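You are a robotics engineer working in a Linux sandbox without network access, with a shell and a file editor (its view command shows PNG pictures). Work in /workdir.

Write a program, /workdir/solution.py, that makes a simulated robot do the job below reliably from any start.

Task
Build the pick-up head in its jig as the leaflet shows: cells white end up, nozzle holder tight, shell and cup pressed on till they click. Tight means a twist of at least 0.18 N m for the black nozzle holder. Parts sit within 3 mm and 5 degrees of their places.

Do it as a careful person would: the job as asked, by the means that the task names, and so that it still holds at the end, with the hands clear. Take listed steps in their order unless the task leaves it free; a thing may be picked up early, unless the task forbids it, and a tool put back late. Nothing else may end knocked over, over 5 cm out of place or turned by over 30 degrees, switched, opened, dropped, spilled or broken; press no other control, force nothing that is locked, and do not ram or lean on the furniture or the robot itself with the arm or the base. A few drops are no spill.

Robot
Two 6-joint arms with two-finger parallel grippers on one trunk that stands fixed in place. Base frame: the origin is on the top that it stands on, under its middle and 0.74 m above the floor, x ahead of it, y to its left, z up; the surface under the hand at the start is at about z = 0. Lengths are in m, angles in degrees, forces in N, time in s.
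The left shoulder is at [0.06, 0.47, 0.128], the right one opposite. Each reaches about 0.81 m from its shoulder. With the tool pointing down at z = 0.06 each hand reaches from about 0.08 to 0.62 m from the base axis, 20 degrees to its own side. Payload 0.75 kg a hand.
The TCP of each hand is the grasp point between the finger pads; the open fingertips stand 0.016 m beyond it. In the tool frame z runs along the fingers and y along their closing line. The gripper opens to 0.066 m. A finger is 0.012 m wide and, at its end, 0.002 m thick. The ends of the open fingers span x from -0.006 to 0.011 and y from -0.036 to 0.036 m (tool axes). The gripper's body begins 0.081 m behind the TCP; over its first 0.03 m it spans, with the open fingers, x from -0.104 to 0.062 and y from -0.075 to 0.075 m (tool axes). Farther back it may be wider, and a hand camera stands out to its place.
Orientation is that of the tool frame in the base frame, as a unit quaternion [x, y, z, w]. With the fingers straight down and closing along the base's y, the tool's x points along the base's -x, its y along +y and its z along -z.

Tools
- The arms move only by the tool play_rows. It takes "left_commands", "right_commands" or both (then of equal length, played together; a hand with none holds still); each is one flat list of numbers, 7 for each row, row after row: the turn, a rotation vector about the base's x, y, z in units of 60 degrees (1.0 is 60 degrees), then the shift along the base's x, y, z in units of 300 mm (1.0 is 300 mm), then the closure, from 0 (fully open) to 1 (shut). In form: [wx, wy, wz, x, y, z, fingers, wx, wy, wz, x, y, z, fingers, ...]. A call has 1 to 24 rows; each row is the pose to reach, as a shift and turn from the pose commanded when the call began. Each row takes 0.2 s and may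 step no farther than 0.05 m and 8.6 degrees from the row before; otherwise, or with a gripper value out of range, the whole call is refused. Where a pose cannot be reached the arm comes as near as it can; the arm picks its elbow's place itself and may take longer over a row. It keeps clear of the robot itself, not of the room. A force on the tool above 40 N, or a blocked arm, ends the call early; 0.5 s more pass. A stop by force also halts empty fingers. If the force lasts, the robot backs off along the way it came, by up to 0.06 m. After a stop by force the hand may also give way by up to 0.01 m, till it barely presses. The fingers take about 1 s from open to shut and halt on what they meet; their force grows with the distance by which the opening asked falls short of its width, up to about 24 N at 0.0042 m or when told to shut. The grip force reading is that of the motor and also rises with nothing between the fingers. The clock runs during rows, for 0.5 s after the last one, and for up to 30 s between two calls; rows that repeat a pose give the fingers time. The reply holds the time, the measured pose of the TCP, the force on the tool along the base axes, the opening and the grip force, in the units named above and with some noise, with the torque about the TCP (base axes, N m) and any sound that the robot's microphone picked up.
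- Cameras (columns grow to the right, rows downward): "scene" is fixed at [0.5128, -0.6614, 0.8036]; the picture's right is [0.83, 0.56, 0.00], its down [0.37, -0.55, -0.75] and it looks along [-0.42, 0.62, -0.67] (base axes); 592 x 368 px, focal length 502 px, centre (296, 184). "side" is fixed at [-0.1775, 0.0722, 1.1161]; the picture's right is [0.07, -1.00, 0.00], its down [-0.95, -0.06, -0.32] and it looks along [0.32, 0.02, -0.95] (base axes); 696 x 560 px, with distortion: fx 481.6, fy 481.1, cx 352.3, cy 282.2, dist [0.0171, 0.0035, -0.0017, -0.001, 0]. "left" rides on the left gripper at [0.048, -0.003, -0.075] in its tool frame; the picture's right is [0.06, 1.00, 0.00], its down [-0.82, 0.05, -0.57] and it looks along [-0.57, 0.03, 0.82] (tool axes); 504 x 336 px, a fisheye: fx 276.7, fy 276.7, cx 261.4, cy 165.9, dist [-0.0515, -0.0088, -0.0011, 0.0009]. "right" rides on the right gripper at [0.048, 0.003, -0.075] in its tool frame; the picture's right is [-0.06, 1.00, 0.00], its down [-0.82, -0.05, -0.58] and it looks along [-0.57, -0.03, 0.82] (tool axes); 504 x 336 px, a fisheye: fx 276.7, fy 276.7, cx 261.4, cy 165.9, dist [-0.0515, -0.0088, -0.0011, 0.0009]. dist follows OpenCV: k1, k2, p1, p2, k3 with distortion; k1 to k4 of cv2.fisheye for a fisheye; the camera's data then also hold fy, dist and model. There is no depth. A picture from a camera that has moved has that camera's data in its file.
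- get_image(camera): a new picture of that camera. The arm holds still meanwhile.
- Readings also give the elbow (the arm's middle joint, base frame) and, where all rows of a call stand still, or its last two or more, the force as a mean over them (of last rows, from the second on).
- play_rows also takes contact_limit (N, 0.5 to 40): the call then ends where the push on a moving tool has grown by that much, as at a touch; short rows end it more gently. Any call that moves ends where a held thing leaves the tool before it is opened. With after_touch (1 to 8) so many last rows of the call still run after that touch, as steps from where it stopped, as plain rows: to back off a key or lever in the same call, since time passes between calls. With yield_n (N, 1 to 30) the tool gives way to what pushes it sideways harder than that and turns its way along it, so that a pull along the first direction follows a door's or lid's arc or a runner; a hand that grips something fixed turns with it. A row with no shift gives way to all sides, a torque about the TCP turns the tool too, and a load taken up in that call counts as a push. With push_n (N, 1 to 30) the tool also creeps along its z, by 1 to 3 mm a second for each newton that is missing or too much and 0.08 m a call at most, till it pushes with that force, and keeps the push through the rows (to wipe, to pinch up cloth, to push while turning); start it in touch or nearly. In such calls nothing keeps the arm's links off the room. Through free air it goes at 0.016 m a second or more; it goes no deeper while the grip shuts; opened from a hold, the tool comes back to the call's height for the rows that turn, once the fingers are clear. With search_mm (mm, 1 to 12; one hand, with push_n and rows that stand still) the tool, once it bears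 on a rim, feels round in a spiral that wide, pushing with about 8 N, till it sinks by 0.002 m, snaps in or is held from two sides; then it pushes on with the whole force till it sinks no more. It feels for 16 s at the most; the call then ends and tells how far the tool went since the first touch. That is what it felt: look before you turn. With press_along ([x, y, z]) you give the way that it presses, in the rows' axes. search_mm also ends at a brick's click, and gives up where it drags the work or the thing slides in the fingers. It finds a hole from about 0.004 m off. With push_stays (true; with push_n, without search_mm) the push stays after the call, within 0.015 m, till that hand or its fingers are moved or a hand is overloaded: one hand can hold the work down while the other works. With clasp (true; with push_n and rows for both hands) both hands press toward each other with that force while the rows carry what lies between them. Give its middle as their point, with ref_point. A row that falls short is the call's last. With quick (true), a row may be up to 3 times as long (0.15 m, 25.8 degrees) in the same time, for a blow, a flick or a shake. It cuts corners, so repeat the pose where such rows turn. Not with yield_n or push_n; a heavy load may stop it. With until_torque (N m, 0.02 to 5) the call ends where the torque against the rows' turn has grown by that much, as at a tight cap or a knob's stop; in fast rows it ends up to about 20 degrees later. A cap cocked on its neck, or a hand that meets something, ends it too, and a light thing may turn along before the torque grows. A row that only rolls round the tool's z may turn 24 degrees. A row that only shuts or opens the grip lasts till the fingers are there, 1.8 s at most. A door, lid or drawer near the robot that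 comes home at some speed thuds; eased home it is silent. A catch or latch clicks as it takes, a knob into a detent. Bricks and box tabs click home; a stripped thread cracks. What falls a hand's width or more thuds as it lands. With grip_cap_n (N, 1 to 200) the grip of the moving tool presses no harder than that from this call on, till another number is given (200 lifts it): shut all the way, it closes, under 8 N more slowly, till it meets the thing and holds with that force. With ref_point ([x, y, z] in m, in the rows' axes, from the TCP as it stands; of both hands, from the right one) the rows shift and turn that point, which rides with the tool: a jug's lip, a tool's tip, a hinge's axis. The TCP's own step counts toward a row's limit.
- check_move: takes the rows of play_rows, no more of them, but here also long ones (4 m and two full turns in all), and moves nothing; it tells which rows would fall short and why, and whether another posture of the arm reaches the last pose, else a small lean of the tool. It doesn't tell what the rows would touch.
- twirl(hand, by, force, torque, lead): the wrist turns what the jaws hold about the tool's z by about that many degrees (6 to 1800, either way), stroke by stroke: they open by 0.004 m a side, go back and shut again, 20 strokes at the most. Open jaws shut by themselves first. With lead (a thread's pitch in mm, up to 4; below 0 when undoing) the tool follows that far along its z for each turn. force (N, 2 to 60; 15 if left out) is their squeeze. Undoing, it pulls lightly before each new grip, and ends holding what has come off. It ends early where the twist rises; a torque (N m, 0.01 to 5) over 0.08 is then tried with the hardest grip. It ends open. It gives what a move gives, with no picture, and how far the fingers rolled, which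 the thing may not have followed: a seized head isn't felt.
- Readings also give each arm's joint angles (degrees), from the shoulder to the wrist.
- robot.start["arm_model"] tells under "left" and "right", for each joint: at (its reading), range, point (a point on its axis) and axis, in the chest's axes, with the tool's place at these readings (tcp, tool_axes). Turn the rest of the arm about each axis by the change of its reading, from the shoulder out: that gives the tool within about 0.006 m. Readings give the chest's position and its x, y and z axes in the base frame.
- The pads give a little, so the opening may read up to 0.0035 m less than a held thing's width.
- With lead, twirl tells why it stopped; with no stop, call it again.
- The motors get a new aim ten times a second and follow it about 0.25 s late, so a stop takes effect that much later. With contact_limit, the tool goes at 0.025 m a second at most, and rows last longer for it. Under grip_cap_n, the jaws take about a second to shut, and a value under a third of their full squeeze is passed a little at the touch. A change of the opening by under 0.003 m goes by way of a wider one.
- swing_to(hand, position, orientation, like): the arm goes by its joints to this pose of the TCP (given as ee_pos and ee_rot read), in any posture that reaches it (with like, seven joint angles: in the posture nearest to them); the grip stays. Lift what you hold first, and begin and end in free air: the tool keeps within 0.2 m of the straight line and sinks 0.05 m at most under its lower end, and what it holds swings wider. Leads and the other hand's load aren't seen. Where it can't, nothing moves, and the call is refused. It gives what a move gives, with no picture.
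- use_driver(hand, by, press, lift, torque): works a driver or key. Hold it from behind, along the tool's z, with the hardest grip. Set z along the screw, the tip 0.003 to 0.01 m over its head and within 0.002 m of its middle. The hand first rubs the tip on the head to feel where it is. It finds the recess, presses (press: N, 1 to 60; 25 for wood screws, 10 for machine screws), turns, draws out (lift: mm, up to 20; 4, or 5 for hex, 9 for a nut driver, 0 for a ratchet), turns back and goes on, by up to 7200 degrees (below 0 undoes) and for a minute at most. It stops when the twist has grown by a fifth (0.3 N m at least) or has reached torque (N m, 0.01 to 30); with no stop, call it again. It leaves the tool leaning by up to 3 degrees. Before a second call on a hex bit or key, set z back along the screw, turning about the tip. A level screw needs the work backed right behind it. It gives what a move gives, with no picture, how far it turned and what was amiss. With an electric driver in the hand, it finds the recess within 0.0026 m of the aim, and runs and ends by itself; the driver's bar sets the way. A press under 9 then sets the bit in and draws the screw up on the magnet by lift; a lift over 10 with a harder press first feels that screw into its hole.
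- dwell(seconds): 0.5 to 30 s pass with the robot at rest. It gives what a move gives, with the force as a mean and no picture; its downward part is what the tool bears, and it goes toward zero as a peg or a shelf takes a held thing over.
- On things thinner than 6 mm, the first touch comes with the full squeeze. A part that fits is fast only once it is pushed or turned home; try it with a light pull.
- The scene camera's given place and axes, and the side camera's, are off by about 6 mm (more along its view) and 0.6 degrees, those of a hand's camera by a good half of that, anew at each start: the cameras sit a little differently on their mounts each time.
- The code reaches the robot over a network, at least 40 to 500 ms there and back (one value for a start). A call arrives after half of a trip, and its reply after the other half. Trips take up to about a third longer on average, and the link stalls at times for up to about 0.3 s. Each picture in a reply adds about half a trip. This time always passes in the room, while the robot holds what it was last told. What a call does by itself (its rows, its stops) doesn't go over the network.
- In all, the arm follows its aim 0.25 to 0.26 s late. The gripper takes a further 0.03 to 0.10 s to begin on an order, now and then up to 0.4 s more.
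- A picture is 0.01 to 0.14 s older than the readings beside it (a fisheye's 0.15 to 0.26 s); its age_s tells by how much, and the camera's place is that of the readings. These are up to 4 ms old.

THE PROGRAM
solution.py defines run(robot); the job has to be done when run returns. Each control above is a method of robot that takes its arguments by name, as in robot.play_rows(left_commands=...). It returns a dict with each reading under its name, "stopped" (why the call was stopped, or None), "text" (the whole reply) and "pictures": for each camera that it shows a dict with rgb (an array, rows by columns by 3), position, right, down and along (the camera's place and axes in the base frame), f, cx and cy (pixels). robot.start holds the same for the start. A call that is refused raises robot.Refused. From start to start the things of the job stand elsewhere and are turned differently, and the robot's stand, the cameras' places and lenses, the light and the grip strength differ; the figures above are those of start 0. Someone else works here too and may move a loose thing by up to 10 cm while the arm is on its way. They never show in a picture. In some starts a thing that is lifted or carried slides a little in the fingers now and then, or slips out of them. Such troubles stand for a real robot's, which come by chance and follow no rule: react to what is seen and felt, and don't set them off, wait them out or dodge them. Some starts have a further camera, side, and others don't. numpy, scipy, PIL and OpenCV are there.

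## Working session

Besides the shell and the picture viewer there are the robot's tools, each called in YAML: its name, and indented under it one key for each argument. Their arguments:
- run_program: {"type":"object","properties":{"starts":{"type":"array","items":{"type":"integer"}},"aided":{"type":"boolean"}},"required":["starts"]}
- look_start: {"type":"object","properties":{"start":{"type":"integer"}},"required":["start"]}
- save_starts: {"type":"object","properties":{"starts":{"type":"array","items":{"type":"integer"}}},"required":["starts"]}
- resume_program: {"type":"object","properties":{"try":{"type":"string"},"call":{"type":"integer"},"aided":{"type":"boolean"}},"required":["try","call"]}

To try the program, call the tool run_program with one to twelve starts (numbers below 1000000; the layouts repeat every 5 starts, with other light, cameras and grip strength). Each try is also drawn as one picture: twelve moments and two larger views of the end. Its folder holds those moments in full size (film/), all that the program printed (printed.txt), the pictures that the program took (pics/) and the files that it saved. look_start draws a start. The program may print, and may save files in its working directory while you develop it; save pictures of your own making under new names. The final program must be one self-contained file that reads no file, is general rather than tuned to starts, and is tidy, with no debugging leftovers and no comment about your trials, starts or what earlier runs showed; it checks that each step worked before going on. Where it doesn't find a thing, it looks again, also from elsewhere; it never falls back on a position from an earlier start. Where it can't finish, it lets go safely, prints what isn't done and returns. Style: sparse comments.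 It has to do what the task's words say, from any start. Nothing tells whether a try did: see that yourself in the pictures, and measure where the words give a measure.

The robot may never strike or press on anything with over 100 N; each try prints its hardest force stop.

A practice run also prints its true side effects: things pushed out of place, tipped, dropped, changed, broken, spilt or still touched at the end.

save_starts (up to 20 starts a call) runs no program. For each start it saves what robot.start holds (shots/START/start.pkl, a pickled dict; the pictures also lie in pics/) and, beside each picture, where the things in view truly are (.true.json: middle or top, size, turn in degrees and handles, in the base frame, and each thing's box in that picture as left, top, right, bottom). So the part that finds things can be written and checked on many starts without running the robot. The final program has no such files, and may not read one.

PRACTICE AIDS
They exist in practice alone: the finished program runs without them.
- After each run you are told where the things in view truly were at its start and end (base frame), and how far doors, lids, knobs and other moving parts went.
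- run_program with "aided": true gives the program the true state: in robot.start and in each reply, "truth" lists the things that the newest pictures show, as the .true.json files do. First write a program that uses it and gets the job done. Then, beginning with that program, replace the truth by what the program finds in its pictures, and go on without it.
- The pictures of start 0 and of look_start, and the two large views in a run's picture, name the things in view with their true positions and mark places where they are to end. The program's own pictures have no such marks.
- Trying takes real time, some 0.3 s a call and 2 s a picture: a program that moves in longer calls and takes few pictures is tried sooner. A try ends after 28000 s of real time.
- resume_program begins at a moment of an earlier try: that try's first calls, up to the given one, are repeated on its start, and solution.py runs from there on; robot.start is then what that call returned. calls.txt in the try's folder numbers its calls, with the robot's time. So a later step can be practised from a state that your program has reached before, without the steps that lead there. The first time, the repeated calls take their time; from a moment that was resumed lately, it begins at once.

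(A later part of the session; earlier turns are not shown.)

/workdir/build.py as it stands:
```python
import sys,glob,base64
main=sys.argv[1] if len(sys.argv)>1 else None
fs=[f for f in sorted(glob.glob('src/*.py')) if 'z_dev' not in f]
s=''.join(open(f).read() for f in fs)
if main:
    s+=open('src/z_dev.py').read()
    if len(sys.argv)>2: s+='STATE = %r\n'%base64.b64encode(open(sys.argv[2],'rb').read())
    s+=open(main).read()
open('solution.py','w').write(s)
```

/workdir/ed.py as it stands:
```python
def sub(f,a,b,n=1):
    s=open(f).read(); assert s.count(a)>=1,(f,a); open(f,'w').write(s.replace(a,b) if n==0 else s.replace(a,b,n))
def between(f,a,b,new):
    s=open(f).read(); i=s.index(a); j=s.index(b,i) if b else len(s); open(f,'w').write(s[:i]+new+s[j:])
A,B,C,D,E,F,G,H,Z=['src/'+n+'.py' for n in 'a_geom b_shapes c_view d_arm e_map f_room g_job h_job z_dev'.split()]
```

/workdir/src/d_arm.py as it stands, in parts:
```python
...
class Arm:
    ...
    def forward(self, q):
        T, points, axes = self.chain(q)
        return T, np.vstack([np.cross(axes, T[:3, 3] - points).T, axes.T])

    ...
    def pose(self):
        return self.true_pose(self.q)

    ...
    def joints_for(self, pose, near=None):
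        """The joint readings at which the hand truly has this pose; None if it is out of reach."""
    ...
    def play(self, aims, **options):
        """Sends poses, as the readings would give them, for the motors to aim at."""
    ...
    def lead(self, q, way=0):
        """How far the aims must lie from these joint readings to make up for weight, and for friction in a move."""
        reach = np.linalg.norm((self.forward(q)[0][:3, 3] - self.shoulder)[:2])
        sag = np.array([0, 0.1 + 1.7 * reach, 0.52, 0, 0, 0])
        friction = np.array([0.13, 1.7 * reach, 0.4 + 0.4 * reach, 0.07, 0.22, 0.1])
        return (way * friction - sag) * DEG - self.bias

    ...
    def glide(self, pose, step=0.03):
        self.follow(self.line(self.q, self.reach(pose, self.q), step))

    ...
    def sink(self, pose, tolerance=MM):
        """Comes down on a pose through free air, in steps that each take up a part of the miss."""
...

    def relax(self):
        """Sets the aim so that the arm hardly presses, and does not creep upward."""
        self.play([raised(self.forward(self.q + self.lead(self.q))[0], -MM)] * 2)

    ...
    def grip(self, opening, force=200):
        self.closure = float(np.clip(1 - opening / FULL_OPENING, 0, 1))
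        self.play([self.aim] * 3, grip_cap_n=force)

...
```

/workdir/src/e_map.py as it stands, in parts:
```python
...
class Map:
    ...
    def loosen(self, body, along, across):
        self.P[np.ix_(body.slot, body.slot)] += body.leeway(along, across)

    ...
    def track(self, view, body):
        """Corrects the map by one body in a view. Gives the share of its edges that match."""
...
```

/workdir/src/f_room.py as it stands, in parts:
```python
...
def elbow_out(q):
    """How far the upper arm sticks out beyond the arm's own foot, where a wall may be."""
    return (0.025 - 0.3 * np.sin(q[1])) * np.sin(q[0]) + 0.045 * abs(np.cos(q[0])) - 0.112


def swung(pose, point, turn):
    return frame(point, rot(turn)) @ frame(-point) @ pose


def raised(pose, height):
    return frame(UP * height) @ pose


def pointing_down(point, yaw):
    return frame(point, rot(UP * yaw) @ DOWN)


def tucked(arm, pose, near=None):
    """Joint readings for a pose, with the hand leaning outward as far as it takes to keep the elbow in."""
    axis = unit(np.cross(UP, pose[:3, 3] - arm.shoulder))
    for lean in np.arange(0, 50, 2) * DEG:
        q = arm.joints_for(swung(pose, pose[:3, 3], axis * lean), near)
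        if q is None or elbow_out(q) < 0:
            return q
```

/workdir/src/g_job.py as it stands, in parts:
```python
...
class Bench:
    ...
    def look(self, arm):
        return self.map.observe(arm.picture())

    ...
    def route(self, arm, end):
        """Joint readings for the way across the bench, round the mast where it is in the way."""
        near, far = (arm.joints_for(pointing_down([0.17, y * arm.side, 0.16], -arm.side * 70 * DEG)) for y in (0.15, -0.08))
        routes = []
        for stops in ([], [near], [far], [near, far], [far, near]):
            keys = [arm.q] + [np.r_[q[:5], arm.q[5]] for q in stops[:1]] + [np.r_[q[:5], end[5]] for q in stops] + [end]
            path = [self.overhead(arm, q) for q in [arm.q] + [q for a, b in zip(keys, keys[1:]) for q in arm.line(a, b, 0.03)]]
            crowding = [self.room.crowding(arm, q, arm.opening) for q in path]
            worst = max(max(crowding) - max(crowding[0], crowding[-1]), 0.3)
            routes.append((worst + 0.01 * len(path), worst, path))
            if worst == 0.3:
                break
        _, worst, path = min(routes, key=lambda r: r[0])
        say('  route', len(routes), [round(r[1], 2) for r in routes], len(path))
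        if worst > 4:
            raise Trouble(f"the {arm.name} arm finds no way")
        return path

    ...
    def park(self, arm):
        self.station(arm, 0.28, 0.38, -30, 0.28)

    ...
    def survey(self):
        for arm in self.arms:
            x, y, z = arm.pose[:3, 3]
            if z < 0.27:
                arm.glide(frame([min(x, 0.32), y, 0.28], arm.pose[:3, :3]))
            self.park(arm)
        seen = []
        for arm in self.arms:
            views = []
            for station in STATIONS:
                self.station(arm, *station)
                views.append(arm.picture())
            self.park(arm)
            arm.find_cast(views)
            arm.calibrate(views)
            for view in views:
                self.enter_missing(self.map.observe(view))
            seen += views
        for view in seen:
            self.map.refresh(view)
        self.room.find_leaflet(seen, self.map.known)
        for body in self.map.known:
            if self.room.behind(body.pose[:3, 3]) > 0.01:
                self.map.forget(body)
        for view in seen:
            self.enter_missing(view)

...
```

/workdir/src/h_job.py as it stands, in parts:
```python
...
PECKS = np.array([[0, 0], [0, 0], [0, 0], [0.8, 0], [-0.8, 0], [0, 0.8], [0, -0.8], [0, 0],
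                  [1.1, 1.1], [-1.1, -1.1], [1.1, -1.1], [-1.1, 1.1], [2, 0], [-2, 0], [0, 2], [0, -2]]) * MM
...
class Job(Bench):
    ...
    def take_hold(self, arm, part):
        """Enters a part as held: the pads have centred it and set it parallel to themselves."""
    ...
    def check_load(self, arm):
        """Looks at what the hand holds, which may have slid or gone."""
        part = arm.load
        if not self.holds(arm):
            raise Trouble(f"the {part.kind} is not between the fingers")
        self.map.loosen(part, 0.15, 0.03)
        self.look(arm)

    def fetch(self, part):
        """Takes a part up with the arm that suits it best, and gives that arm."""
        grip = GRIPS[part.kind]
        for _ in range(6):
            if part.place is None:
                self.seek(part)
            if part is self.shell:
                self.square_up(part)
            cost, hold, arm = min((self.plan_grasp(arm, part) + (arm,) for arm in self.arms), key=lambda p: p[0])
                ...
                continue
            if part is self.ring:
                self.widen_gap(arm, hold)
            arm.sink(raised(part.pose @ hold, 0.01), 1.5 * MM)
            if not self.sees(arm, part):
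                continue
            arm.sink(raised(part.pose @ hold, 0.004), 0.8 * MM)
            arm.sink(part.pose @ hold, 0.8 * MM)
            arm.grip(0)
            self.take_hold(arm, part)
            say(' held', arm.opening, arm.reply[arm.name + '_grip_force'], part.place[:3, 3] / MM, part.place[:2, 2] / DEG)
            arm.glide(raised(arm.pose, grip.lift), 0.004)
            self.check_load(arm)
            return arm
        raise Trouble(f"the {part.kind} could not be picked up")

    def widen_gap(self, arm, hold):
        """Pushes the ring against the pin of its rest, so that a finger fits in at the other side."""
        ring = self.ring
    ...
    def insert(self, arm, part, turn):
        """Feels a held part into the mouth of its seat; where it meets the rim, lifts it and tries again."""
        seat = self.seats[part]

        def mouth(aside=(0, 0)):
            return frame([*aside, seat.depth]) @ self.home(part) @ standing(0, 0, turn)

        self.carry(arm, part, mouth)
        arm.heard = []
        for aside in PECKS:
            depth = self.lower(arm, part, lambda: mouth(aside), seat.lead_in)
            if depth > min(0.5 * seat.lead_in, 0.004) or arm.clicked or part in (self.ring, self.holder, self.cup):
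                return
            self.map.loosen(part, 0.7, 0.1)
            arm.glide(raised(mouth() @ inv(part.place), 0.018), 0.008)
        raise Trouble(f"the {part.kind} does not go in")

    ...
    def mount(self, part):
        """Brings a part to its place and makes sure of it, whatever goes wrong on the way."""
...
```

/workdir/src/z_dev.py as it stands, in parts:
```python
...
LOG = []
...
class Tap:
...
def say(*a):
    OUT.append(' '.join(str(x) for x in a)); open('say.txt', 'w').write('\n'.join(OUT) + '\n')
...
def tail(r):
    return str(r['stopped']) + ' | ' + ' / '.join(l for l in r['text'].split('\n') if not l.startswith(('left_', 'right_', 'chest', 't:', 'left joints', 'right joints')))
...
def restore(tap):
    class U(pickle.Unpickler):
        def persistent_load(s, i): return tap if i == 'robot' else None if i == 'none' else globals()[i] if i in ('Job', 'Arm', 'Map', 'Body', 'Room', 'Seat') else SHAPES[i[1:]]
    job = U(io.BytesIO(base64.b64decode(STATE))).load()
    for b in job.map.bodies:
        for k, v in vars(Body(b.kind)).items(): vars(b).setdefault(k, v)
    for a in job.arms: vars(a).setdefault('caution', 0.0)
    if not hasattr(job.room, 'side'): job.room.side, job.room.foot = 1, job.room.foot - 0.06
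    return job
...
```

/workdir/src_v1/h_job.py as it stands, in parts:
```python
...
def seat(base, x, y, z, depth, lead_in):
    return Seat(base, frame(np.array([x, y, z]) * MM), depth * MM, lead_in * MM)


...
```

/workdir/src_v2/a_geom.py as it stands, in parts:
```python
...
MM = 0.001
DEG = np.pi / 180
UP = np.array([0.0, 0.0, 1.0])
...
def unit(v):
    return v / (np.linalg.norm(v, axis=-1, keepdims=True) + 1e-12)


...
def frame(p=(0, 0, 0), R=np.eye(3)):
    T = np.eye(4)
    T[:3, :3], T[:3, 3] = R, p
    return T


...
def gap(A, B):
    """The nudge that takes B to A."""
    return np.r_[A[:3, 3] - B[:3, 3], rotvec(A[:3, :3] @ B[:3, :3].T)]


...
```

```bash
cd /workdir; python3 - <<'X'
from ed import *
between(F,'def tucked(',None,'''def eased(arm, pose, near=None):
    """Joint readings for a pose, with the hand leaning as far as it takes to reach it or to keep the elbow in."""
    axis = unit(np.cross(UP, pose[:3, 3] - arm.shoulder)) * (-1 if arm.joints_for(pose, near) is None else 1)
    for lean in np.arange(0, 50, 2) * DEG:
        q = arm.joints_for(swung(pose, pose[:3, 3], axis * lean), near)
        if q is not None and elbow_out(q) < 0:
            return q
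''')
sub(G,'tucked(','eased(',0)
sub(G,'''        near, far = (arm.joints_for(pointing_down([0.17, y * arm.side, 0.16], -arm.side * 70 * DEG)) for y in (0.15, -0.08))''',
'''        near, far = (eased(arm, pointing_down([0.17, y * arm.side, 0.14], -arm.side * 70 * DEG)) for y in (0.15, -0.06))''')
between(G,'''            x, y, z = arm.pose[:3, 3]
''','''            self.park(arm)
        seen''','''            away = arm.pose[:3, 3] - arm.shoulder
            x, y, _ = arm.shoulder + away * min(1, 0.4 / np.hypot(*away[:2]))
            arm.glide(frame([min(x, 0.32), y, max(arm.pose[2, 3], 0.28)], arm.pose[:3, :3]))
''')
sub(D,'''    def relax(self):''','''    def feel(self, width, force):
        """Lets the robot feel round for the hole under what the hand holds, and push it in."""
        self.play([self.aim] * 2, push_n=force, search_mm=width / MM, press_along=[0, 0, -1])
        say('  feel', tail(self.reply))
        self.aim = self.forward(self.q + self.lead(self.q))[0]

    def relax(self):''')
sub(H,'''            if depth > min(0.5 * seat.lead_in, 0.004) or arm.clicked or part in (self.ring, self.holder, self.cup):
''','''            if part is self.shell and depth < 0.004 and not arm.clicked:
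                arm.feel(0.003, 12)
                depth = -gap(arm.pose @ part.place, mouth())[2]
            if depth > min(0.5 * seat.lead_in, 0.004) or arm.clicked or part in (self.ring, self.holder, self.cup):
''')
sub(H,'''            arm.grip(0)
            self.take_hold(arm, part)
''','''            arm.grip(0)
            # Fingers that shut too far on the ring have only the top of its round wall.
            for _ in range(2 * (part is self.ring)):
                if arm.opening < 0.0046:
                    say('  regrip', arm.opening)
                    arm.grip(0.012)
                    arm.sink(raised(arm.pose, -0.0015), 0.8 * MM)
                    arm.grip(0)
            self.take_hold(arm, part)
''')
between(H,'''        self.map.loosen(part, 0.15, 0.03)
''','''    def fetch(''','''        self.map.loosen(part, 0.15, 0.03)
        view = self.look(arm)
        for slide in (5, 10):
            if (view.match[part] or 0) < 0.45:
                self.map.loosen(part, slide, 0.3)
                view.match[part] = self.map.track(view, part)
                say('  slid?', view.match[part], part.place[:3, 3] / MM, part.place[:2, 2] / DEG)

''')
sub(Z,"vars(a).setdefault('caution', 0.0)","vars(a).setdefault('caution', 0.0); vars(a).setdefault('cast', np.array([0.2, -0.01, 0]))")
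X
cat > x_shell.py <<'E'
def run(robot):
    tap = Tap(robot); job = restore(tap)
    PECKS[0] = 0.0015, 0.0015
    try: job.mount(job.shell)
    finally: pickle.dump((robot.start, LOG), open('log.pkl', 'wb'))
E
python3 build.py x_shell.py runs/041_start9/state_3.pkl
```

```text
(no output)
```

resume_program:
  try: "041_start9"
  call: 162
  aided: true

```text
start 9: the program ran to its end; ended at 357 s after 60 calls; force stops 0; side effects: none; picture: runs/042_start9/film.png
truly, at the start (base frame, m): purple cell middle [0.104, -0.301, 0.029], turned -119.0 degrees; purple cell middle [0.126, -0.261, 0.029], turned -119.0 degrees; small air pump middle [0.148, -0.222, 0.03], turned -119.0 degrees; yellow filter middle [0.17, -0.183, 0.016], turned -119.0 degrees; green seal ring middle [0.055, 0.095, 0.015], turned -58.0 degrees; white shell middle [0.018, -0.308, 0.035], turned 97.0 degrees; black nozzle holder middle [0.098, -0.034, 0.026], turned -129.0 degrees; red suction cup middle [-0.036, 0.131, 0.009], turned -98.0 degrees; parts block middle [0.137, -0.242, 0.007], turned 61.0 degrees; white sample box left lid wing middle [0.151, 0.449, 0.002], turned to 0.0 degrees (shut 90.0, open 0.0); white sample box left back ear middle [0.162, 0.55, 0.002], turned to 0.0 degrees (shut 90.0, open 0.0); white sample box left side middle [0.162, 0.652, 0.002], turned to 0.0 degrees (shut 90.0, open 0.0); white sample box lid middle [0.05, 0.452, 0.002], turned to -0.0 degrees (shut 90.0, open 0.0); white sample box back wall middle [0.05, 0.549, 0.002], turned to -0.0 degrees (shut 90.0, open 0.0); white sample box lid flap middle [0.05, 0.36, 0.002], turned to 0.0 degrees (shut 90.0, open 0.0); white sample box left front ear middle [0.162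, 0.754, 0.002], turned to -0.0 degrees (shut 90.0, open 0.0)
truly, at the end (base frame, m): purple cell middle [0.0, -0.131, 0.039], turned -123.0 degrees; purple cell middle [0.0, -0.15, 0.039], turned -65.0 degrees; small air pump middle [0.02, -0.14, 0.04], turned 22.0 degrees; yellow filter middle [0.17, -0.183, 0.016], turned -119.0 degrees; green seal ring middle [0.055, 0.095, 0.015], turned -58.0 degrees; white shell middle [0.01, -0.14, 0.055], turned 90.0 degrees; black nozzle holder middle [0.098, -0.034, 0.026], turned -129.0 degrees; red suction cup middle [-0.036, 0.131, 0.009], turned -98.0 degrees; grey end plate middle [0.01, -0.14, 0.018], turned 91.0 degrees; parts block middle [0.137, -0.242, 0.007], turned 61.0 degrees; leaflet middle [-0.297, -0.16, 0.133], turned 97.0 degrees; seal rest middle [0.055, 0.095, 0.008], turned 122.0 degrees; white sample box left lid wing middle [0.151, 0.449, 0.002], turned to 0.0 degrees (shut 90.0, open 0.0); white sample box left back ear middle [0.162, 0.55, 0.002], turned to 0.0 degrees (shut 90.0, open 0.0); white sample box lid flap middle [0.05, 0.36, 0.002], turned to 0.0 degrees (shut 90.0, open 0.0); white sample box lid middle [0.05, 0.452, 0.002], turned to -0.0 degrees (shut 90.0, open 0.0)
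truly, parts that move: white sample box left lid wing turns from 90 (shut) to 0 (open) degrees: 0 at the start, 0 to 0 on the way, 0 at the end; white sample box left back ear turns from 90 (shut) to 0 (open) degrees: 0 at the start, 0 to 0 on the way, 0 at the end; white sample box left side turns from 90 (shut) to 0 (open) degrees: 0 at the start, 0 to 0 on the way, 0 at the end; white sample box lid turns from 90 (shut) to 0 (open) degrees: -0 at the start, -0 to -0 on the way, -0 at the end; white sample box back wall turns from 90 (shut) to 0 (open) degrees: -0 at the start, -0 to -0 on the way, -0 at the end; white sample box lid flap turns from 90 (shut) to 0 (open) degrees: 0 at the start, 0 to 0 on the way, 0 at the end; white sample box left front ear turns from 90 (shut) to 0 (open) degrees: -0 at the start, -0 to -0 on the way, -0 at the end; white sample box right lid wing turns from 90 (shut) to 0 (open) degrees: 0 at the start, 0 to 0 on the way, 0 at the end
```

```bash
cd /workdir && ls && cat build.py && wc -l src/*.py && tail -30 runs/042_start9/say.txt
```

```text
ba.pkl
ba.py
ba0.pkl
bound.pkl
build.py
cam.py
ed.py
errm.py
explore.py
fing.py
jigba.py
kin.py
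lst.py
mont.py
pics
plot.py
replay.py
runs
shots
show.sh
solution.py
src
src_v1
src_v2
start0
t1.py
t10.py
t11.py
t12.py
t13.py
t14.py
t15.py
t16.py
t17.py
t18.py
t19.py
t2.py
t20.py
t21.py
t22.py
t23.py
t24.py
t25.py
t3.py
t4.py
t5.py
t6.py
t7.py
t8.py
t9.py
tmp
v
x_all.py
x_cell.py
x_cup.py
x_hold.py
x_id.py
x_lib.py
x_probe.py
x_ring.py
x_sag.py
x_screw.py
x_shell.py
x_survey.py
x_tq.py
import sys,glob,base64
main=sys.argv[1] if len(sys.argv)>1 else None
fs=[f for f in sorted(glob.glob('src/*.py')) if 'z_dev' not in f]
s=''.join(open(f).read() for f in fs)
if main:
    s+=open('src/z_dev.py').read()
    if len(sys.argv)>2: s+='STATE = %r\n'%base64.b64encode(open(sys.argv[2],'rb').read())
    s+=open(main).read()
open('solution.py','w').write(s)
   80 src/a_geom.py
  110 src/b_shapes.py
  174 src/c_view.py
  265 src/d_arm.py
  288 src/e_map.py
  120 src/f_room.py
  162 src/g_job.py
  517 src/h_job.py
   63 src/z_dev.py
 1779 total
  step [-0.13  0.03  1.83] [0.4 1.  2.4] None | 
  step [ 0.14 -0.53  0.15] [0.3 0.2 1.6] None | 
  step [ 0.03 -0.23 -0.25] [1.2 1.1 1.8] None | 
  step [-0.17  0.57 -0.5 ] [1.2 0.6 8.2] None | 
  feel None | the right tool went since the first touch: [-0.0015, 0.005, -0.0048]
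  press [-0.64  1.87 46.13] [-0.4  0.9 11.8] None | 
  press [-0.67  1.57 45.99] [-0.7  3.  13.2] None | 
  press [-0.78  1.37 45.87] [-0.4  1.9 16.1] None | 
  route 1 [0.3] 5
 look9 c43 [ 0.11  0.31 -0.13 -0.21 -0.06 -0.09] rack:0.98 jig:0.82 end :0.00 nozz:0.93 seal:0.40 pump:0.00 cell:0.00 cell:0.00 filt:0.90 
  merits [0.79 0.79 0.77 0.31]
 result [ 0.17 -0.16  1.5   0.03  0.3   0.05] [([0.01, -0.14, 0.056], 0)]
push shell 0.01769083111103801 right 159.58724210370764 overhang 0.0003617109921893747 0.00159226908358151
  route 1 [0.3] 5
 look10 c45 [ 0.7  -0.03  0.11  0.18 -0.15 -0.01] jig:0.93 rack:0.98 shel:0.77 nozz:0.87 seal:0.50 filt:0.95 
  sink [ 1.68 -4.34 13.08 -0.69  0.21  0.55] [-1.1  0.1  2.1]
  sink [ 1.52 -2.14  8.02 -0.27  0.22  0.26] [0.3 0.7 3. ]
  sink [ 1.22 -0.42  4.04 -0.29  0.05 -0.31] [0.2 1.  3.1]
  sink [ 0.72 -0.1   1.62 -0.07 -0.08 -0.14] [0.6 1.1 1.4]
  sink [ 0.61 -0.01  1.3   0.03 -0.01 -0.13] [-0.3  0.6  2.2]
  sink [ 0.12  0.11  0.11 -0.06 -0.08  0.03] [0.2 0.9 2.5]
  step [0.12 0.11 6.71] [0.2 0.9 2.5] None | 
  step [-0.2   0.3   5.39] [0.1 1.1 2.5] None | 
  step [-0.11 -0.3   3.19] [-0.6  0.8  2.3] None | 
  step [-0.22  0.    2.08] [0.3 1.5 4.7] None | 
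  step [ 0.07 -0.3   1.08] [-0.6  0.6  3.8] None | heard: snap
  route 1 [0.3] 3
 look11 c60 [-0.2  -0.03 -0.11 -0.11  0.11 -0.04] rack:0.99 jig:0.74 end :0.45 nozz:0.86 seal:0.44 pump:0.00 cell:0.00 cell:0.00 
  merits [0.77 0.74 0.57 0.35]
 result [ 0.08 -0.02 -0.36 -0.1   0.17  0.06] [([0.01, -0.14, 0.055], 0)]
```

```bash
cd /workdir && cat src/a_geom.py src/b_shapes.py src/c_view.py
```

```text
"""Builds the pick-up head: cells, pump, shell, filter, seal ring, nozzle holder and cup.

The parts are tracked as solid models in the hand cameras. Every picture refines a map of the
parts and a model of how far each hand truly is from its readings.
"""
import re
from collections import namedtuple

import cv2
import numpy as np
from scipy.spatial.transform import Rotation

MM = 0.001
DEG = np.pi / 180
UP = np.array([0.0, 0.0, 1.0])


def skew(v):
    return np.array([[0, -v[2], v[1]], [v[2], 0, -v[0]], [-v[1], v[0], 0]])


def rot(w):
    angle = np.linalg.norm(w)
    if angle < 1e-12:
        return np.eye(3)
    k = skew(np.asarray(w) / angle)
    return np.eye(3) + np.sin(angle) * k + (1 - np.cos(angle)) * k @ k


def rotvec(R):
    return Rotation.from_matrix(R).as_rotvec()


def unit(v):
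    return v / (np.linalg.norm(v, axis=-1, keepdims=True) + 1e-12)


def wrap(angle, period=2 * np.pi):
    return (angle + period / 2) % period - period / 2


def frame(p=(0, 0, 0), R=np.eye(3)):
    T = np.eye(4)
    T[:3, :3], T[:3, 3] = R, p
    return T


def inv(T):
    return frame(-T[:3, :3].T @ T[:3, 3], T[:3, :3].T)


def apply(T, X):
    return np.asarray(X) @ T[:3, :3].T + T[:3, 3]


def nudged(T, d):
    """T shifted by d[:3] and turned about its own origin by d[3:], in the outer axes."""
    return frame(T[:3, 3] + d[:3], rot(d[3:]) @ T[:3, :3])


def gap(A, B):
    """The nudge that takes B to A."""
    return np.r_[A[:3, 3] - B[:3, 3], rotvec(A[:3, :3] @ B[:3, :3].T)]


def lever(r):
    """Maps a nudge to the nudge that it gives a point r away."""
    M = np.eye(6)
    M[:3, 3:] = -skew(r)
    return M


def standing(x, y, yaw=0.0, z=0.0):
    return frame([x, y, z], rot(UP * yaw))


def heading(T):
    return np.arctan2(T[1, 0], T[0, 0])


# Colours under the light that gives the table its colour here.
COLOURS = dict(table=(168, 138, 112), steel=(112, 109, 105), grey=(122, 119, 116), blue=(40, 60, 96),
               hole=(14, 13, 13), white=(178, 171, 165), purple=(78, 38, 118), black=(36, 34, 31),
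               yellow=(172, 147, 52), green=(45, 115, 60), red=(140, 47, 30), brass=(150, 108, 28),
               mirror=(70, 70, 75), bore=(50, 46, 42), shade=(140, 125, 110))
MATERIALS = list(COLOURS)


def tone(rgb):
    """Log brightness and two log colour ratios."""
    v = np.log(np.asarray(rgb, np.float32) + 10)
    return np.stack([v.mean(-1), v[..., 0] - v[..., 1], v[..., 2] - v[..., 1]], -1)


PLAIN_TABLE = tone((165, 138, 115))
TABLE, WHITE, BLACK, MIRROR, SHADE = (MATERIALS.index(m) for m in ("table", "white", "black", "mirror", "shade"))
TONES = tone(list(COLOURS.values()))
SPREADS = np.c_[np.full(len(TONES), 0.4), np.repeat(0.06 + 0.17 * np.hypot(*TONES[:, 1:].T)[:, None], 2, 1)]
SPREADS[[MATERIALS.index(m) for m in ("steel", "bore")], 0] = 0.6
SPREADS[[MATERIALS.index(m) for m in ("hole", "black", "bore")], 1:] = 0.12
SPREADS[TABLE] = 0.5, 0.075, 0.075
SPREADS[MIRROR] = 1.5, 1, 1
SPREADS[SHADE] = 0.6, 0.15, 0.15


class Solid:
    """An upright prism or cone with a rounded rectangle for its section; sizes are given in mm."""

    def __init__(self, material, z0, z1, r, r_top=None, half=(0, 0), at=(0, 0), bore=0, sunk=False):
        self.material = MATERIALS.index(material)
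        self.z0, self.z1, self.r = z0 * MM, z1 * MM, r * MM
        self.slope = 0.0 if r_top is None else (r_top - r) / (z1 - z0)
        self.half, self.at = np.array(half) * MM, np.array(at) * MM
        self.bore, self.flat = bore * MM, z1 - z0 < 0.3
        self.rims = (self.z1,) if self.flat or sunk else (self.z1, self.z0)
        a = np.linspace(0, 2 * np.pi, 24 if r else 4, endpoint=False)
        n = np.c_[np.cos(a), np.sin(a)]
        self.normals = np.vstack([np.c_[n, np.full(len(n), -self.slope)], UP, -UP])
        self.limits = np.r_[n @ self.at + abs(n) @ self.half + self.r - self.slope * self.z0, self.z1, -self.z0]
        self.middle = np.r_[self.at, (self.z0 + self.z1) / 2]
        self.reach = np.hypot(np.hypot(*self.half) + max(self.r, self.radius(self.z1)), (self.z1 - self.z0) / 2)

    def radius(self, z):
        return self.r + self.slope * (z - self.z0)

    def distance(self, X):
        side = np.linalg.norm((abs(X[..., :2] - self.at) - self.half).clip(0), axis=-1) - self.radius(X[..., 2].clip(self.z0, self.z1))
        end = np.maximum(self.z0 - X[..., 2], X[..., 2] - self.z1)
        return np.hypot(side.clip(0), end.clip(0)) + np.maximum(side, end).clip(None, 0)

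    def cast(self, eye, rays):
        """Distance along each ray to this solid, and whether it meets an end face."""
        depth, on_end = np.full(len(rays), np.inf), np.zeros(len(rays), bool)
        to = self.middle - eye
        near = np.flatnonzero(to @ to - (rays @ to) ** 2 < self.reach ** 2 * 1.05)
        if len(near):
            rate = rays[near] @ self.normals.T
            t = (self.limits - self.normals @ eye) / np.where(abs(rate) < 1e-9, 1e-9, rate)
            enter, leave = np.where(rate < -1e-9, t, -np.inf), np.where(rate < -1e-9, np.inf, t).min(1)
            first = enter.max(1)
            inside = [np.hypot(*(eye + rays[near] * t[:, None])[:, :2].T) < self.bore for t in (first, leave.clip(-9, 9))]
            depth[near] = np.where((first < leave) & (first > 0) & ~(inside[0] & inside[1]), first, np.inf)
            on_end[near] = enter.argmax(1) >= len(self.normals) - 2
        return depth, on_end

    def edges(self, eye, step):
        """Points and tangents along the rims and along the outline seen from the eye."""
        signs = np.array([[1, 1], [-1, 1], [-1, -1], [1, -1]])
        spine, normal = [], []
        arcs = int(self.radius(self.middle[2]) * np.pi / 2 / step + 0.7)
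        for k in range(4):
            a, b = signs[k - 1] * self.half, signs[k] * self.half
            count = int(np.linalg.norm(b - a) / step)
            spine += [a + (b - a) * ((np.arange(count) + 0.5) / max(count, 1))[:, None], np.tile(b, (arcs, 1))]
            normal += [np.full(count, k), k + (np.arange(arcs) + 0.5) / max(arcs, 1)]
        spine, a = np.vstack(spine) + self.at, np.concatenate(normal) * np.pi / 2
        n = np.c_[np.cos(a), np.sin(a)]
        rims = [(self.radius(z), z) for z in self.rims] + [(self.bore, z) for z in self.rims if self.bore]
        points = [np.c_[spine + n * r, np.full(len(n), z)] for r, z in rims]
        tangents = [np.c_[-n[:, 1], n[:, 0], 0 * a]] * len(rims)
        count = int((self.z1 - self.z0) / step)
        if count:
            a = (np.arange(180) + 0.5) * 2 * DEG
            n = np.c_[np.cos(a), np.sin(a)]
            spine = self.at + np.sign(n) * self.half
            facing = ((eye[:2] - spine) * n).sum(1) > self.radius(eye[2])
            z = self.z0 + (self.z1 - self.z0) * (np.arange(count) + 0.5) / count
            for i in np.flatnonzero(facing != np.roll(facing, 1)):
                points.append(np.c_[spine[i] + n[i] * self.radius(z)[:, None], z])
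                tangents.append(np.tile(unit(np.r_[n[i] * self.slope, 1]), (count, 1)))
        return np.vstack(points), np.vstack(tangents)


SHAPES = {
    "jig": [Solid("steel", 0, 8, 0, half=(49.6, 59.6), sunk=True)]
    + [Solid("blue", 8, 16.2, 0, half=(4.85, 17.9), at=(s * 28.45, 0)) for s in (-1, 1)]
    + [Solid("blue", 8, 16.2, 0, half=(17.9, 4.85), at=(0, s * 28.45)) for s in (-1, 1)],
    "end plate": [Solid("grey", 0, 13, 4.5, half=(18.5, 18.5), sunk=True), Solid("grey", 13, 19.2, 0, half=(20.2, 20.2), sunk=True),
                  Solid("hole", 19.2, 19.25, 7.26, at=(9.6, 9.5)), Solid("hole", 19.2, 19.25, 7.26, at=(9.6, -9.5)),
                  Solid("hole", 19.2, 19.25, 8.0, at=(-9.4, 0))],
    "rack": [Solid("blue", 0, 13, 0, half=(90, 19.9))],
    "rest": [Solid("blue", 0, 4, 27), Solid("blue", 4, 12, 14), Solid("blue", 12, 16, 9)],
    "cell": [Solid("purple", 0, 39.5, 7.1), Solid("white", 39.5, 49.2, 7.1)],
    "pump": [Solid("mirror", 0, 26.6, 7.7), Solid("black", 26.6, 46, 7.7), Solid("black", 46, 52, 2.5)],
    "shell": [Solid("white", 0, 56.1, 4.5, half=(18.4, 18.4)), Solid("white", 56.1, 70, 12.3), Solid("bore", 70, 70.05, 7.2)],
    "filter": [Solid("yellow", 0, 24, 7)],
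    "seal ring": [Solid("green", 0, 5, 17.8, bore=12.8)],
    "nozzle holder": [Solid("black", 0, 22, 16.2), Solid("black", 22, 44.2, 8.6, 7.2), Solid("brass", 44.2, 51, 3.3)],
    "cup": [Solid("red", 0, 9.2, 7.55), Solid("red", 9.2, 18, 7.55, 8.85)],
}
class View:
    """One picture, its lens and the pose of its camera."""

    def __init__(self, picture):
        self.rgb = picture["rgb"]
        axes = np.array([picture["right"], picture["down"], picture["along"]], float).T
        self.pose = frame(picture["position"], Rotation.from_matrix(axes).as_matrix())
        self.focal = np.array([picture["f"], picture.get("fy", picture["f"])])
        self.centre = np.array([picture["cx"], picture["cy"]])
        self.k = np.r_[picture.get("dist", []), np.zeros(5)]
        self.fisheye = picture.get("model") == "fisheye"
        self.smooth = cv2.GaussianBlur(self.rgb.astype(np.float32), (0, 0), 0.7)
        self.clear = np.zeros(self.rgb.shape[:2], np.uint8)
        self.clear[3:-3, 3:-3] = 1
        if self.fisheye:
            rows, cols = np.indices(self.clear.shape)
            self.clear[np.hypot(cols - self.centre[0], rows - self.centre[1]) > 0.93 * self.focal[0]] = 0
        self.tones = tone(self.smooth)

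    def balance(self, cast):
        """Takes the camera's colour cast and the exposure out of the tones, going by the table."""
        off = self.tones[::4, ::4][self.clear[::4, ::4] > 0] - PLAIN_TABLE
        bare = (np.hypot(*(off - cast)[:, 1:].T) < 0.05) & (abs(off - cast)[:, 0] < 0.6)
        self.tones -= (np.median(off[bare], 0) if bare.sum() > 200 else cast).astype(np.float32)

    def pixels(self, X):
        """Pixels of points given in the camera's axes."""
        k = self.k
        if self.fisheye:
            r = np.hypot(X[..., 0], X[..., 1]) + 1e-12
            t = np.minimum(np.arctan2(r, X[..., 2]), 1.4)
            s = t * t
            bent = t * (1 + s * (k[0] + s * (k[1] + s * (k[2] + s * k[3]))))
            return X[..., :2] * (bent / r)[..., None] * self.focal + self.centre
        x, y = np.moveaxis(X[..., :2] / np.maximum(X[..., 2:], 1e-3), -1, 0)
        s = np.minimum(x * x + y * y, 2)
        g = 1 + s * (k[0] + s * (k[1] + s * k[4]))
        bent = [x * g + 2 * k[2] * x * y + k[3] * (s + 2 * x * x), y * g + k[2] * (s + 2 * y * y) + 2 * k[3] * x * y]
        return np.stack(bent, -1) * self.focal + self.centre

    def project(self, X):
        return self.pixels(apply(inv(self.pose), X))

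    def rays(self, uv):
        aim = (np.asarray(uv, float) - self.centre) / self.focal
        m = aim
        for _ in range(6):
            t = np.linalg.norm(m, axis=-1, keepdims=True) + 1e-12
            X = np.concatenate([m * np.sin(t) / t, np.cos(t)] if self.fisheye else [m, np.ones_like(t)], -1)
            m = m + aim - (self.pixels(X) - self.centre) / self.focal
        return unit(X) @ self.pose[:3, :3].T

    def ground(self, uv, z):
        ray, eye = self.rays(uv), self.pose[:3, 3]
        return eye + ray * ((z - eye[2]) / np.minimum(ray[..., 2], -1e-3))[..., None]

    @staticmethod
    def sample(image, uv, mode=cv2.INTER_LINEAR):
        if not uv.size:
            return np.zeros(uv.shape[:-1] + image.shape[2:], image.dtype)
        count = uv.size // 2
        grid = np.resize(np.clip(uv, -9, 9999).astype(np.float32), (count // 256 + 1, 256, 2))
        values = cv2.remap(image, grid, None, mode).reshape((-1,) + image.shape[2:])
        return values[:count].reshape(uv.shape[:-1] + image.shape[2:])

    def sees(self, uv):
        return self.sample(self.clear, uv, cv2.INTER_NEAREST) > 0

    def normals(self, X, tangents):
        uv = self.project(X)
        t = unit(self.project(X + 1e-4 * tangents) - uv)
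        return uv, np.stack([-t[..., 1], t[..., 0]], -1)

    def slopes(self, X, normals, origin):
        """How far each point goes along its normal in the picture for a nudge about the origin."""
        uv = self.project(X)
        g = np.stack([((self.project(X + 1e-5 * e) - uv) * normals).sum(1) / 1e-5 for e in np.eye(3)], 1)
        return np.c_[g, np.cross(X - origin, g)]


def likeness(tones, material):
    return np.exp(-0.5 * (((tones - TONES[material]) / SPREADS[material]) ** 2).sum(-1) - 2.0 * (material == MIRROR))


def contrast(tones, inner, outer):
    """From 1 where the tones are those of the inner material to -1 where they are the outer one's."""
    a, b = likeness(tones, inner), likeness(tones, outer)
    return (a - b) / (a + b + 0.01)


def boundary(first, second, inner, outer):
    """How much the tones on the two sides of an edge look like these materials. Black is darker than anything."""
    plain = (contrast(first, inner, outer) - contrast(second, inner, outer)) / 2
    sign = (inner == BLACK) * 1.0 - (outer == BLACK)
    dark = likeness(np.where(sign[..., None] > 0, first, second), BLACK) ** 0.5
    return np.where(sign, np.maximum(plain, dark * (2 * sign * (second - first)[..., 0]).clip(-1, 0.8)), plain)


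class Edges:
    """The visible edges of a body, with the materials that lie on their two sides."""

    def __init__(self, view, body, others=(), spacing=3.0):
        eye = view.pose[:3, 3]
        near = apply(inv(body.pose), eye)
        found = [s.edges(near, spacing * np.linalg.norm(s.middle - near) / view.focal[0]) for s in body.solids]
        self.view = view
        self.local, self.tangents = (np.vstack(part) for part in zip(*found))
        self.source = np.concatenate([np.full(len(X), i) for i, (X, _) in enumerate(found)])
        self.inner = self.outer = self.outward = self.source
        self.keep(view.sees(view.project(self.placed(body.pose)[0])))
        X, t = self.placed(body.pose)
        uv, n = view.normals(X, t)
        rays = view.rays(np.vstack([uv - 1.8 * n, uv + 1.8 * n, uv]))
        solids = [(b, s) for b in [body] + [b for b in others if b is not body] for s in b.solids]
        depth, hit, on_end = np.full(len(rays), np.inf), np.full(len(rays), -1), np.zeros(len(rays), bool)
        for i, (b, solid) in enumerate(solids):
            d, end = solid.cast(apply(inv(b.pose), eye), rays @ b.pose[:3, :3])
            nearer = d < depth
            depth[nearer], hit[nearer], on_end[nearer] = d[nearer], i, end[nearer]
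        depth, hit, on_end = (a.reshape(3, -1) for a in (depth, hit, on_end))
        self.inner, self.outer = np.array([s.material for _, s in solids] + [0])[hit[:2]]
        own = hit[:2] == self.source
        self.outward = own[0] * 1.0 - own[1]
        ahead = np.linalg.norm(X - eye, axis=1) - depth
        crease = (self.inner == WHITE) & own.all(0) & (on_end[0] != on_end[1])
        distinct = (((TONES[self.inner] - TONES[self.outer]) / SPREADS[self.inner]) ** 2).sum(1) > 2
        distinct |= (self.inner == MIRROR) != (self.outer == MIRROR)
        # A white wall in the shade takes on the table's colour, so any line may be its edge.
        wall = np.array([s.material == WHITE and s.half.any() for _, s in solids] + [False])[hit[:2]] & ~on_end[:2]
        shaded = wall.any(0) & np.isin([self.inner, self.outer], (WHITE, TABLE)).all(0)
        self.inner[shaded] = self.outer[shaded] = SHADE
        self.keep(own.any(0) & (ahead[2] < 2 * MM) & (own | (ahead[:2] < 4 * MM)).all(0) & (distinct | crease))

    def __len__(self):
        return len(self.local)

    def keep(self, mask):
        for name in ("local", "tangents", "source", "inner", "outer", "outward"):
            setattr(self, name, getattr(self, name)[mask])

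    def placed(self, pose):
        return apply(pose, self.local), self.tangents @ pose[:3, :3].T

    def agreement(self, pose, nudges, side=2.0):
        """How well the picture shows these edges for each nudge of the body's pose."""
        view = self.view
        R = Rotation.from_rotvec(nudges[:, 3:]).as_matrix() @ pose[:3, :3]
        X = self.local @ R.transpose(0, 2, 1) + (pose[:3, 3] + nudges[:, :3])[:, None]
        uv, n = view.normals(X, self.tangents @ R.transpose(0, 2, 1))
        match = boundary(*(view.sample(view.tones, uv + s * n) for s in (-side, side)), self.inner, self.outer)
        telling = self.inner != self.outer
        seen = view.sees(uv) & telling
        return (match * seen).sum(-1) / np.maximum(seen.sum(-1), 0.7 * telling.sum() + 2)

    def measure(self, pose, width):
        """The best matching edge in the picture within width pixels: place, normal and weight."""
        view = self.view
        uv, n = view.normals(*self.placed(pose))
        s = np.arange(-width - 2, width + 2.01, 0.5)
        line = uv[:, None] + s[:, None] * n[:, None]
        rgb, tones = view.sample(view.smooth, line), view.sample(view.tones, line)
        inner, outer = self.inner[:, None], self.outer[:, None]
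        same = likeness(tones, inner) ** 0.3
        match = np.where(inner == outer, 0.6 * same[:, :-8] * same[:, 8:], boundary(tones[:, :-8], tones[:, 8:], inner, outer))
        slope = np.linalg.norm(rgb[:, 2:] - rgb[:, :-2], axis=-1)
        a, b, c = slope[:, 2:-4], slope[:, 3:-3], slope[:, 4:-2]
        s, clear = s[4:-4], view.sees(line)
        merit = match.clip(0) * b / (b + 7) * (b >= a) * (b > c) * clear[:, :-8] * clear[:, 8:]
        pick = np.arange(len(uv)), (merit * np.exp(-0.5 * (s / width) ** 2)).argmax(1)
        a, b, c = a[pick], b[pick], c[pick]
        offset = s[pick[1]] + (0.25 * (a - c) / np.minimum(a - 2 * b + c, -1e-6)).clip(-0.25, 0.25)
        return uv + offset[:, None] * n, n, np.where(merit[pick] > 0.12, merit[pick], 0)
```

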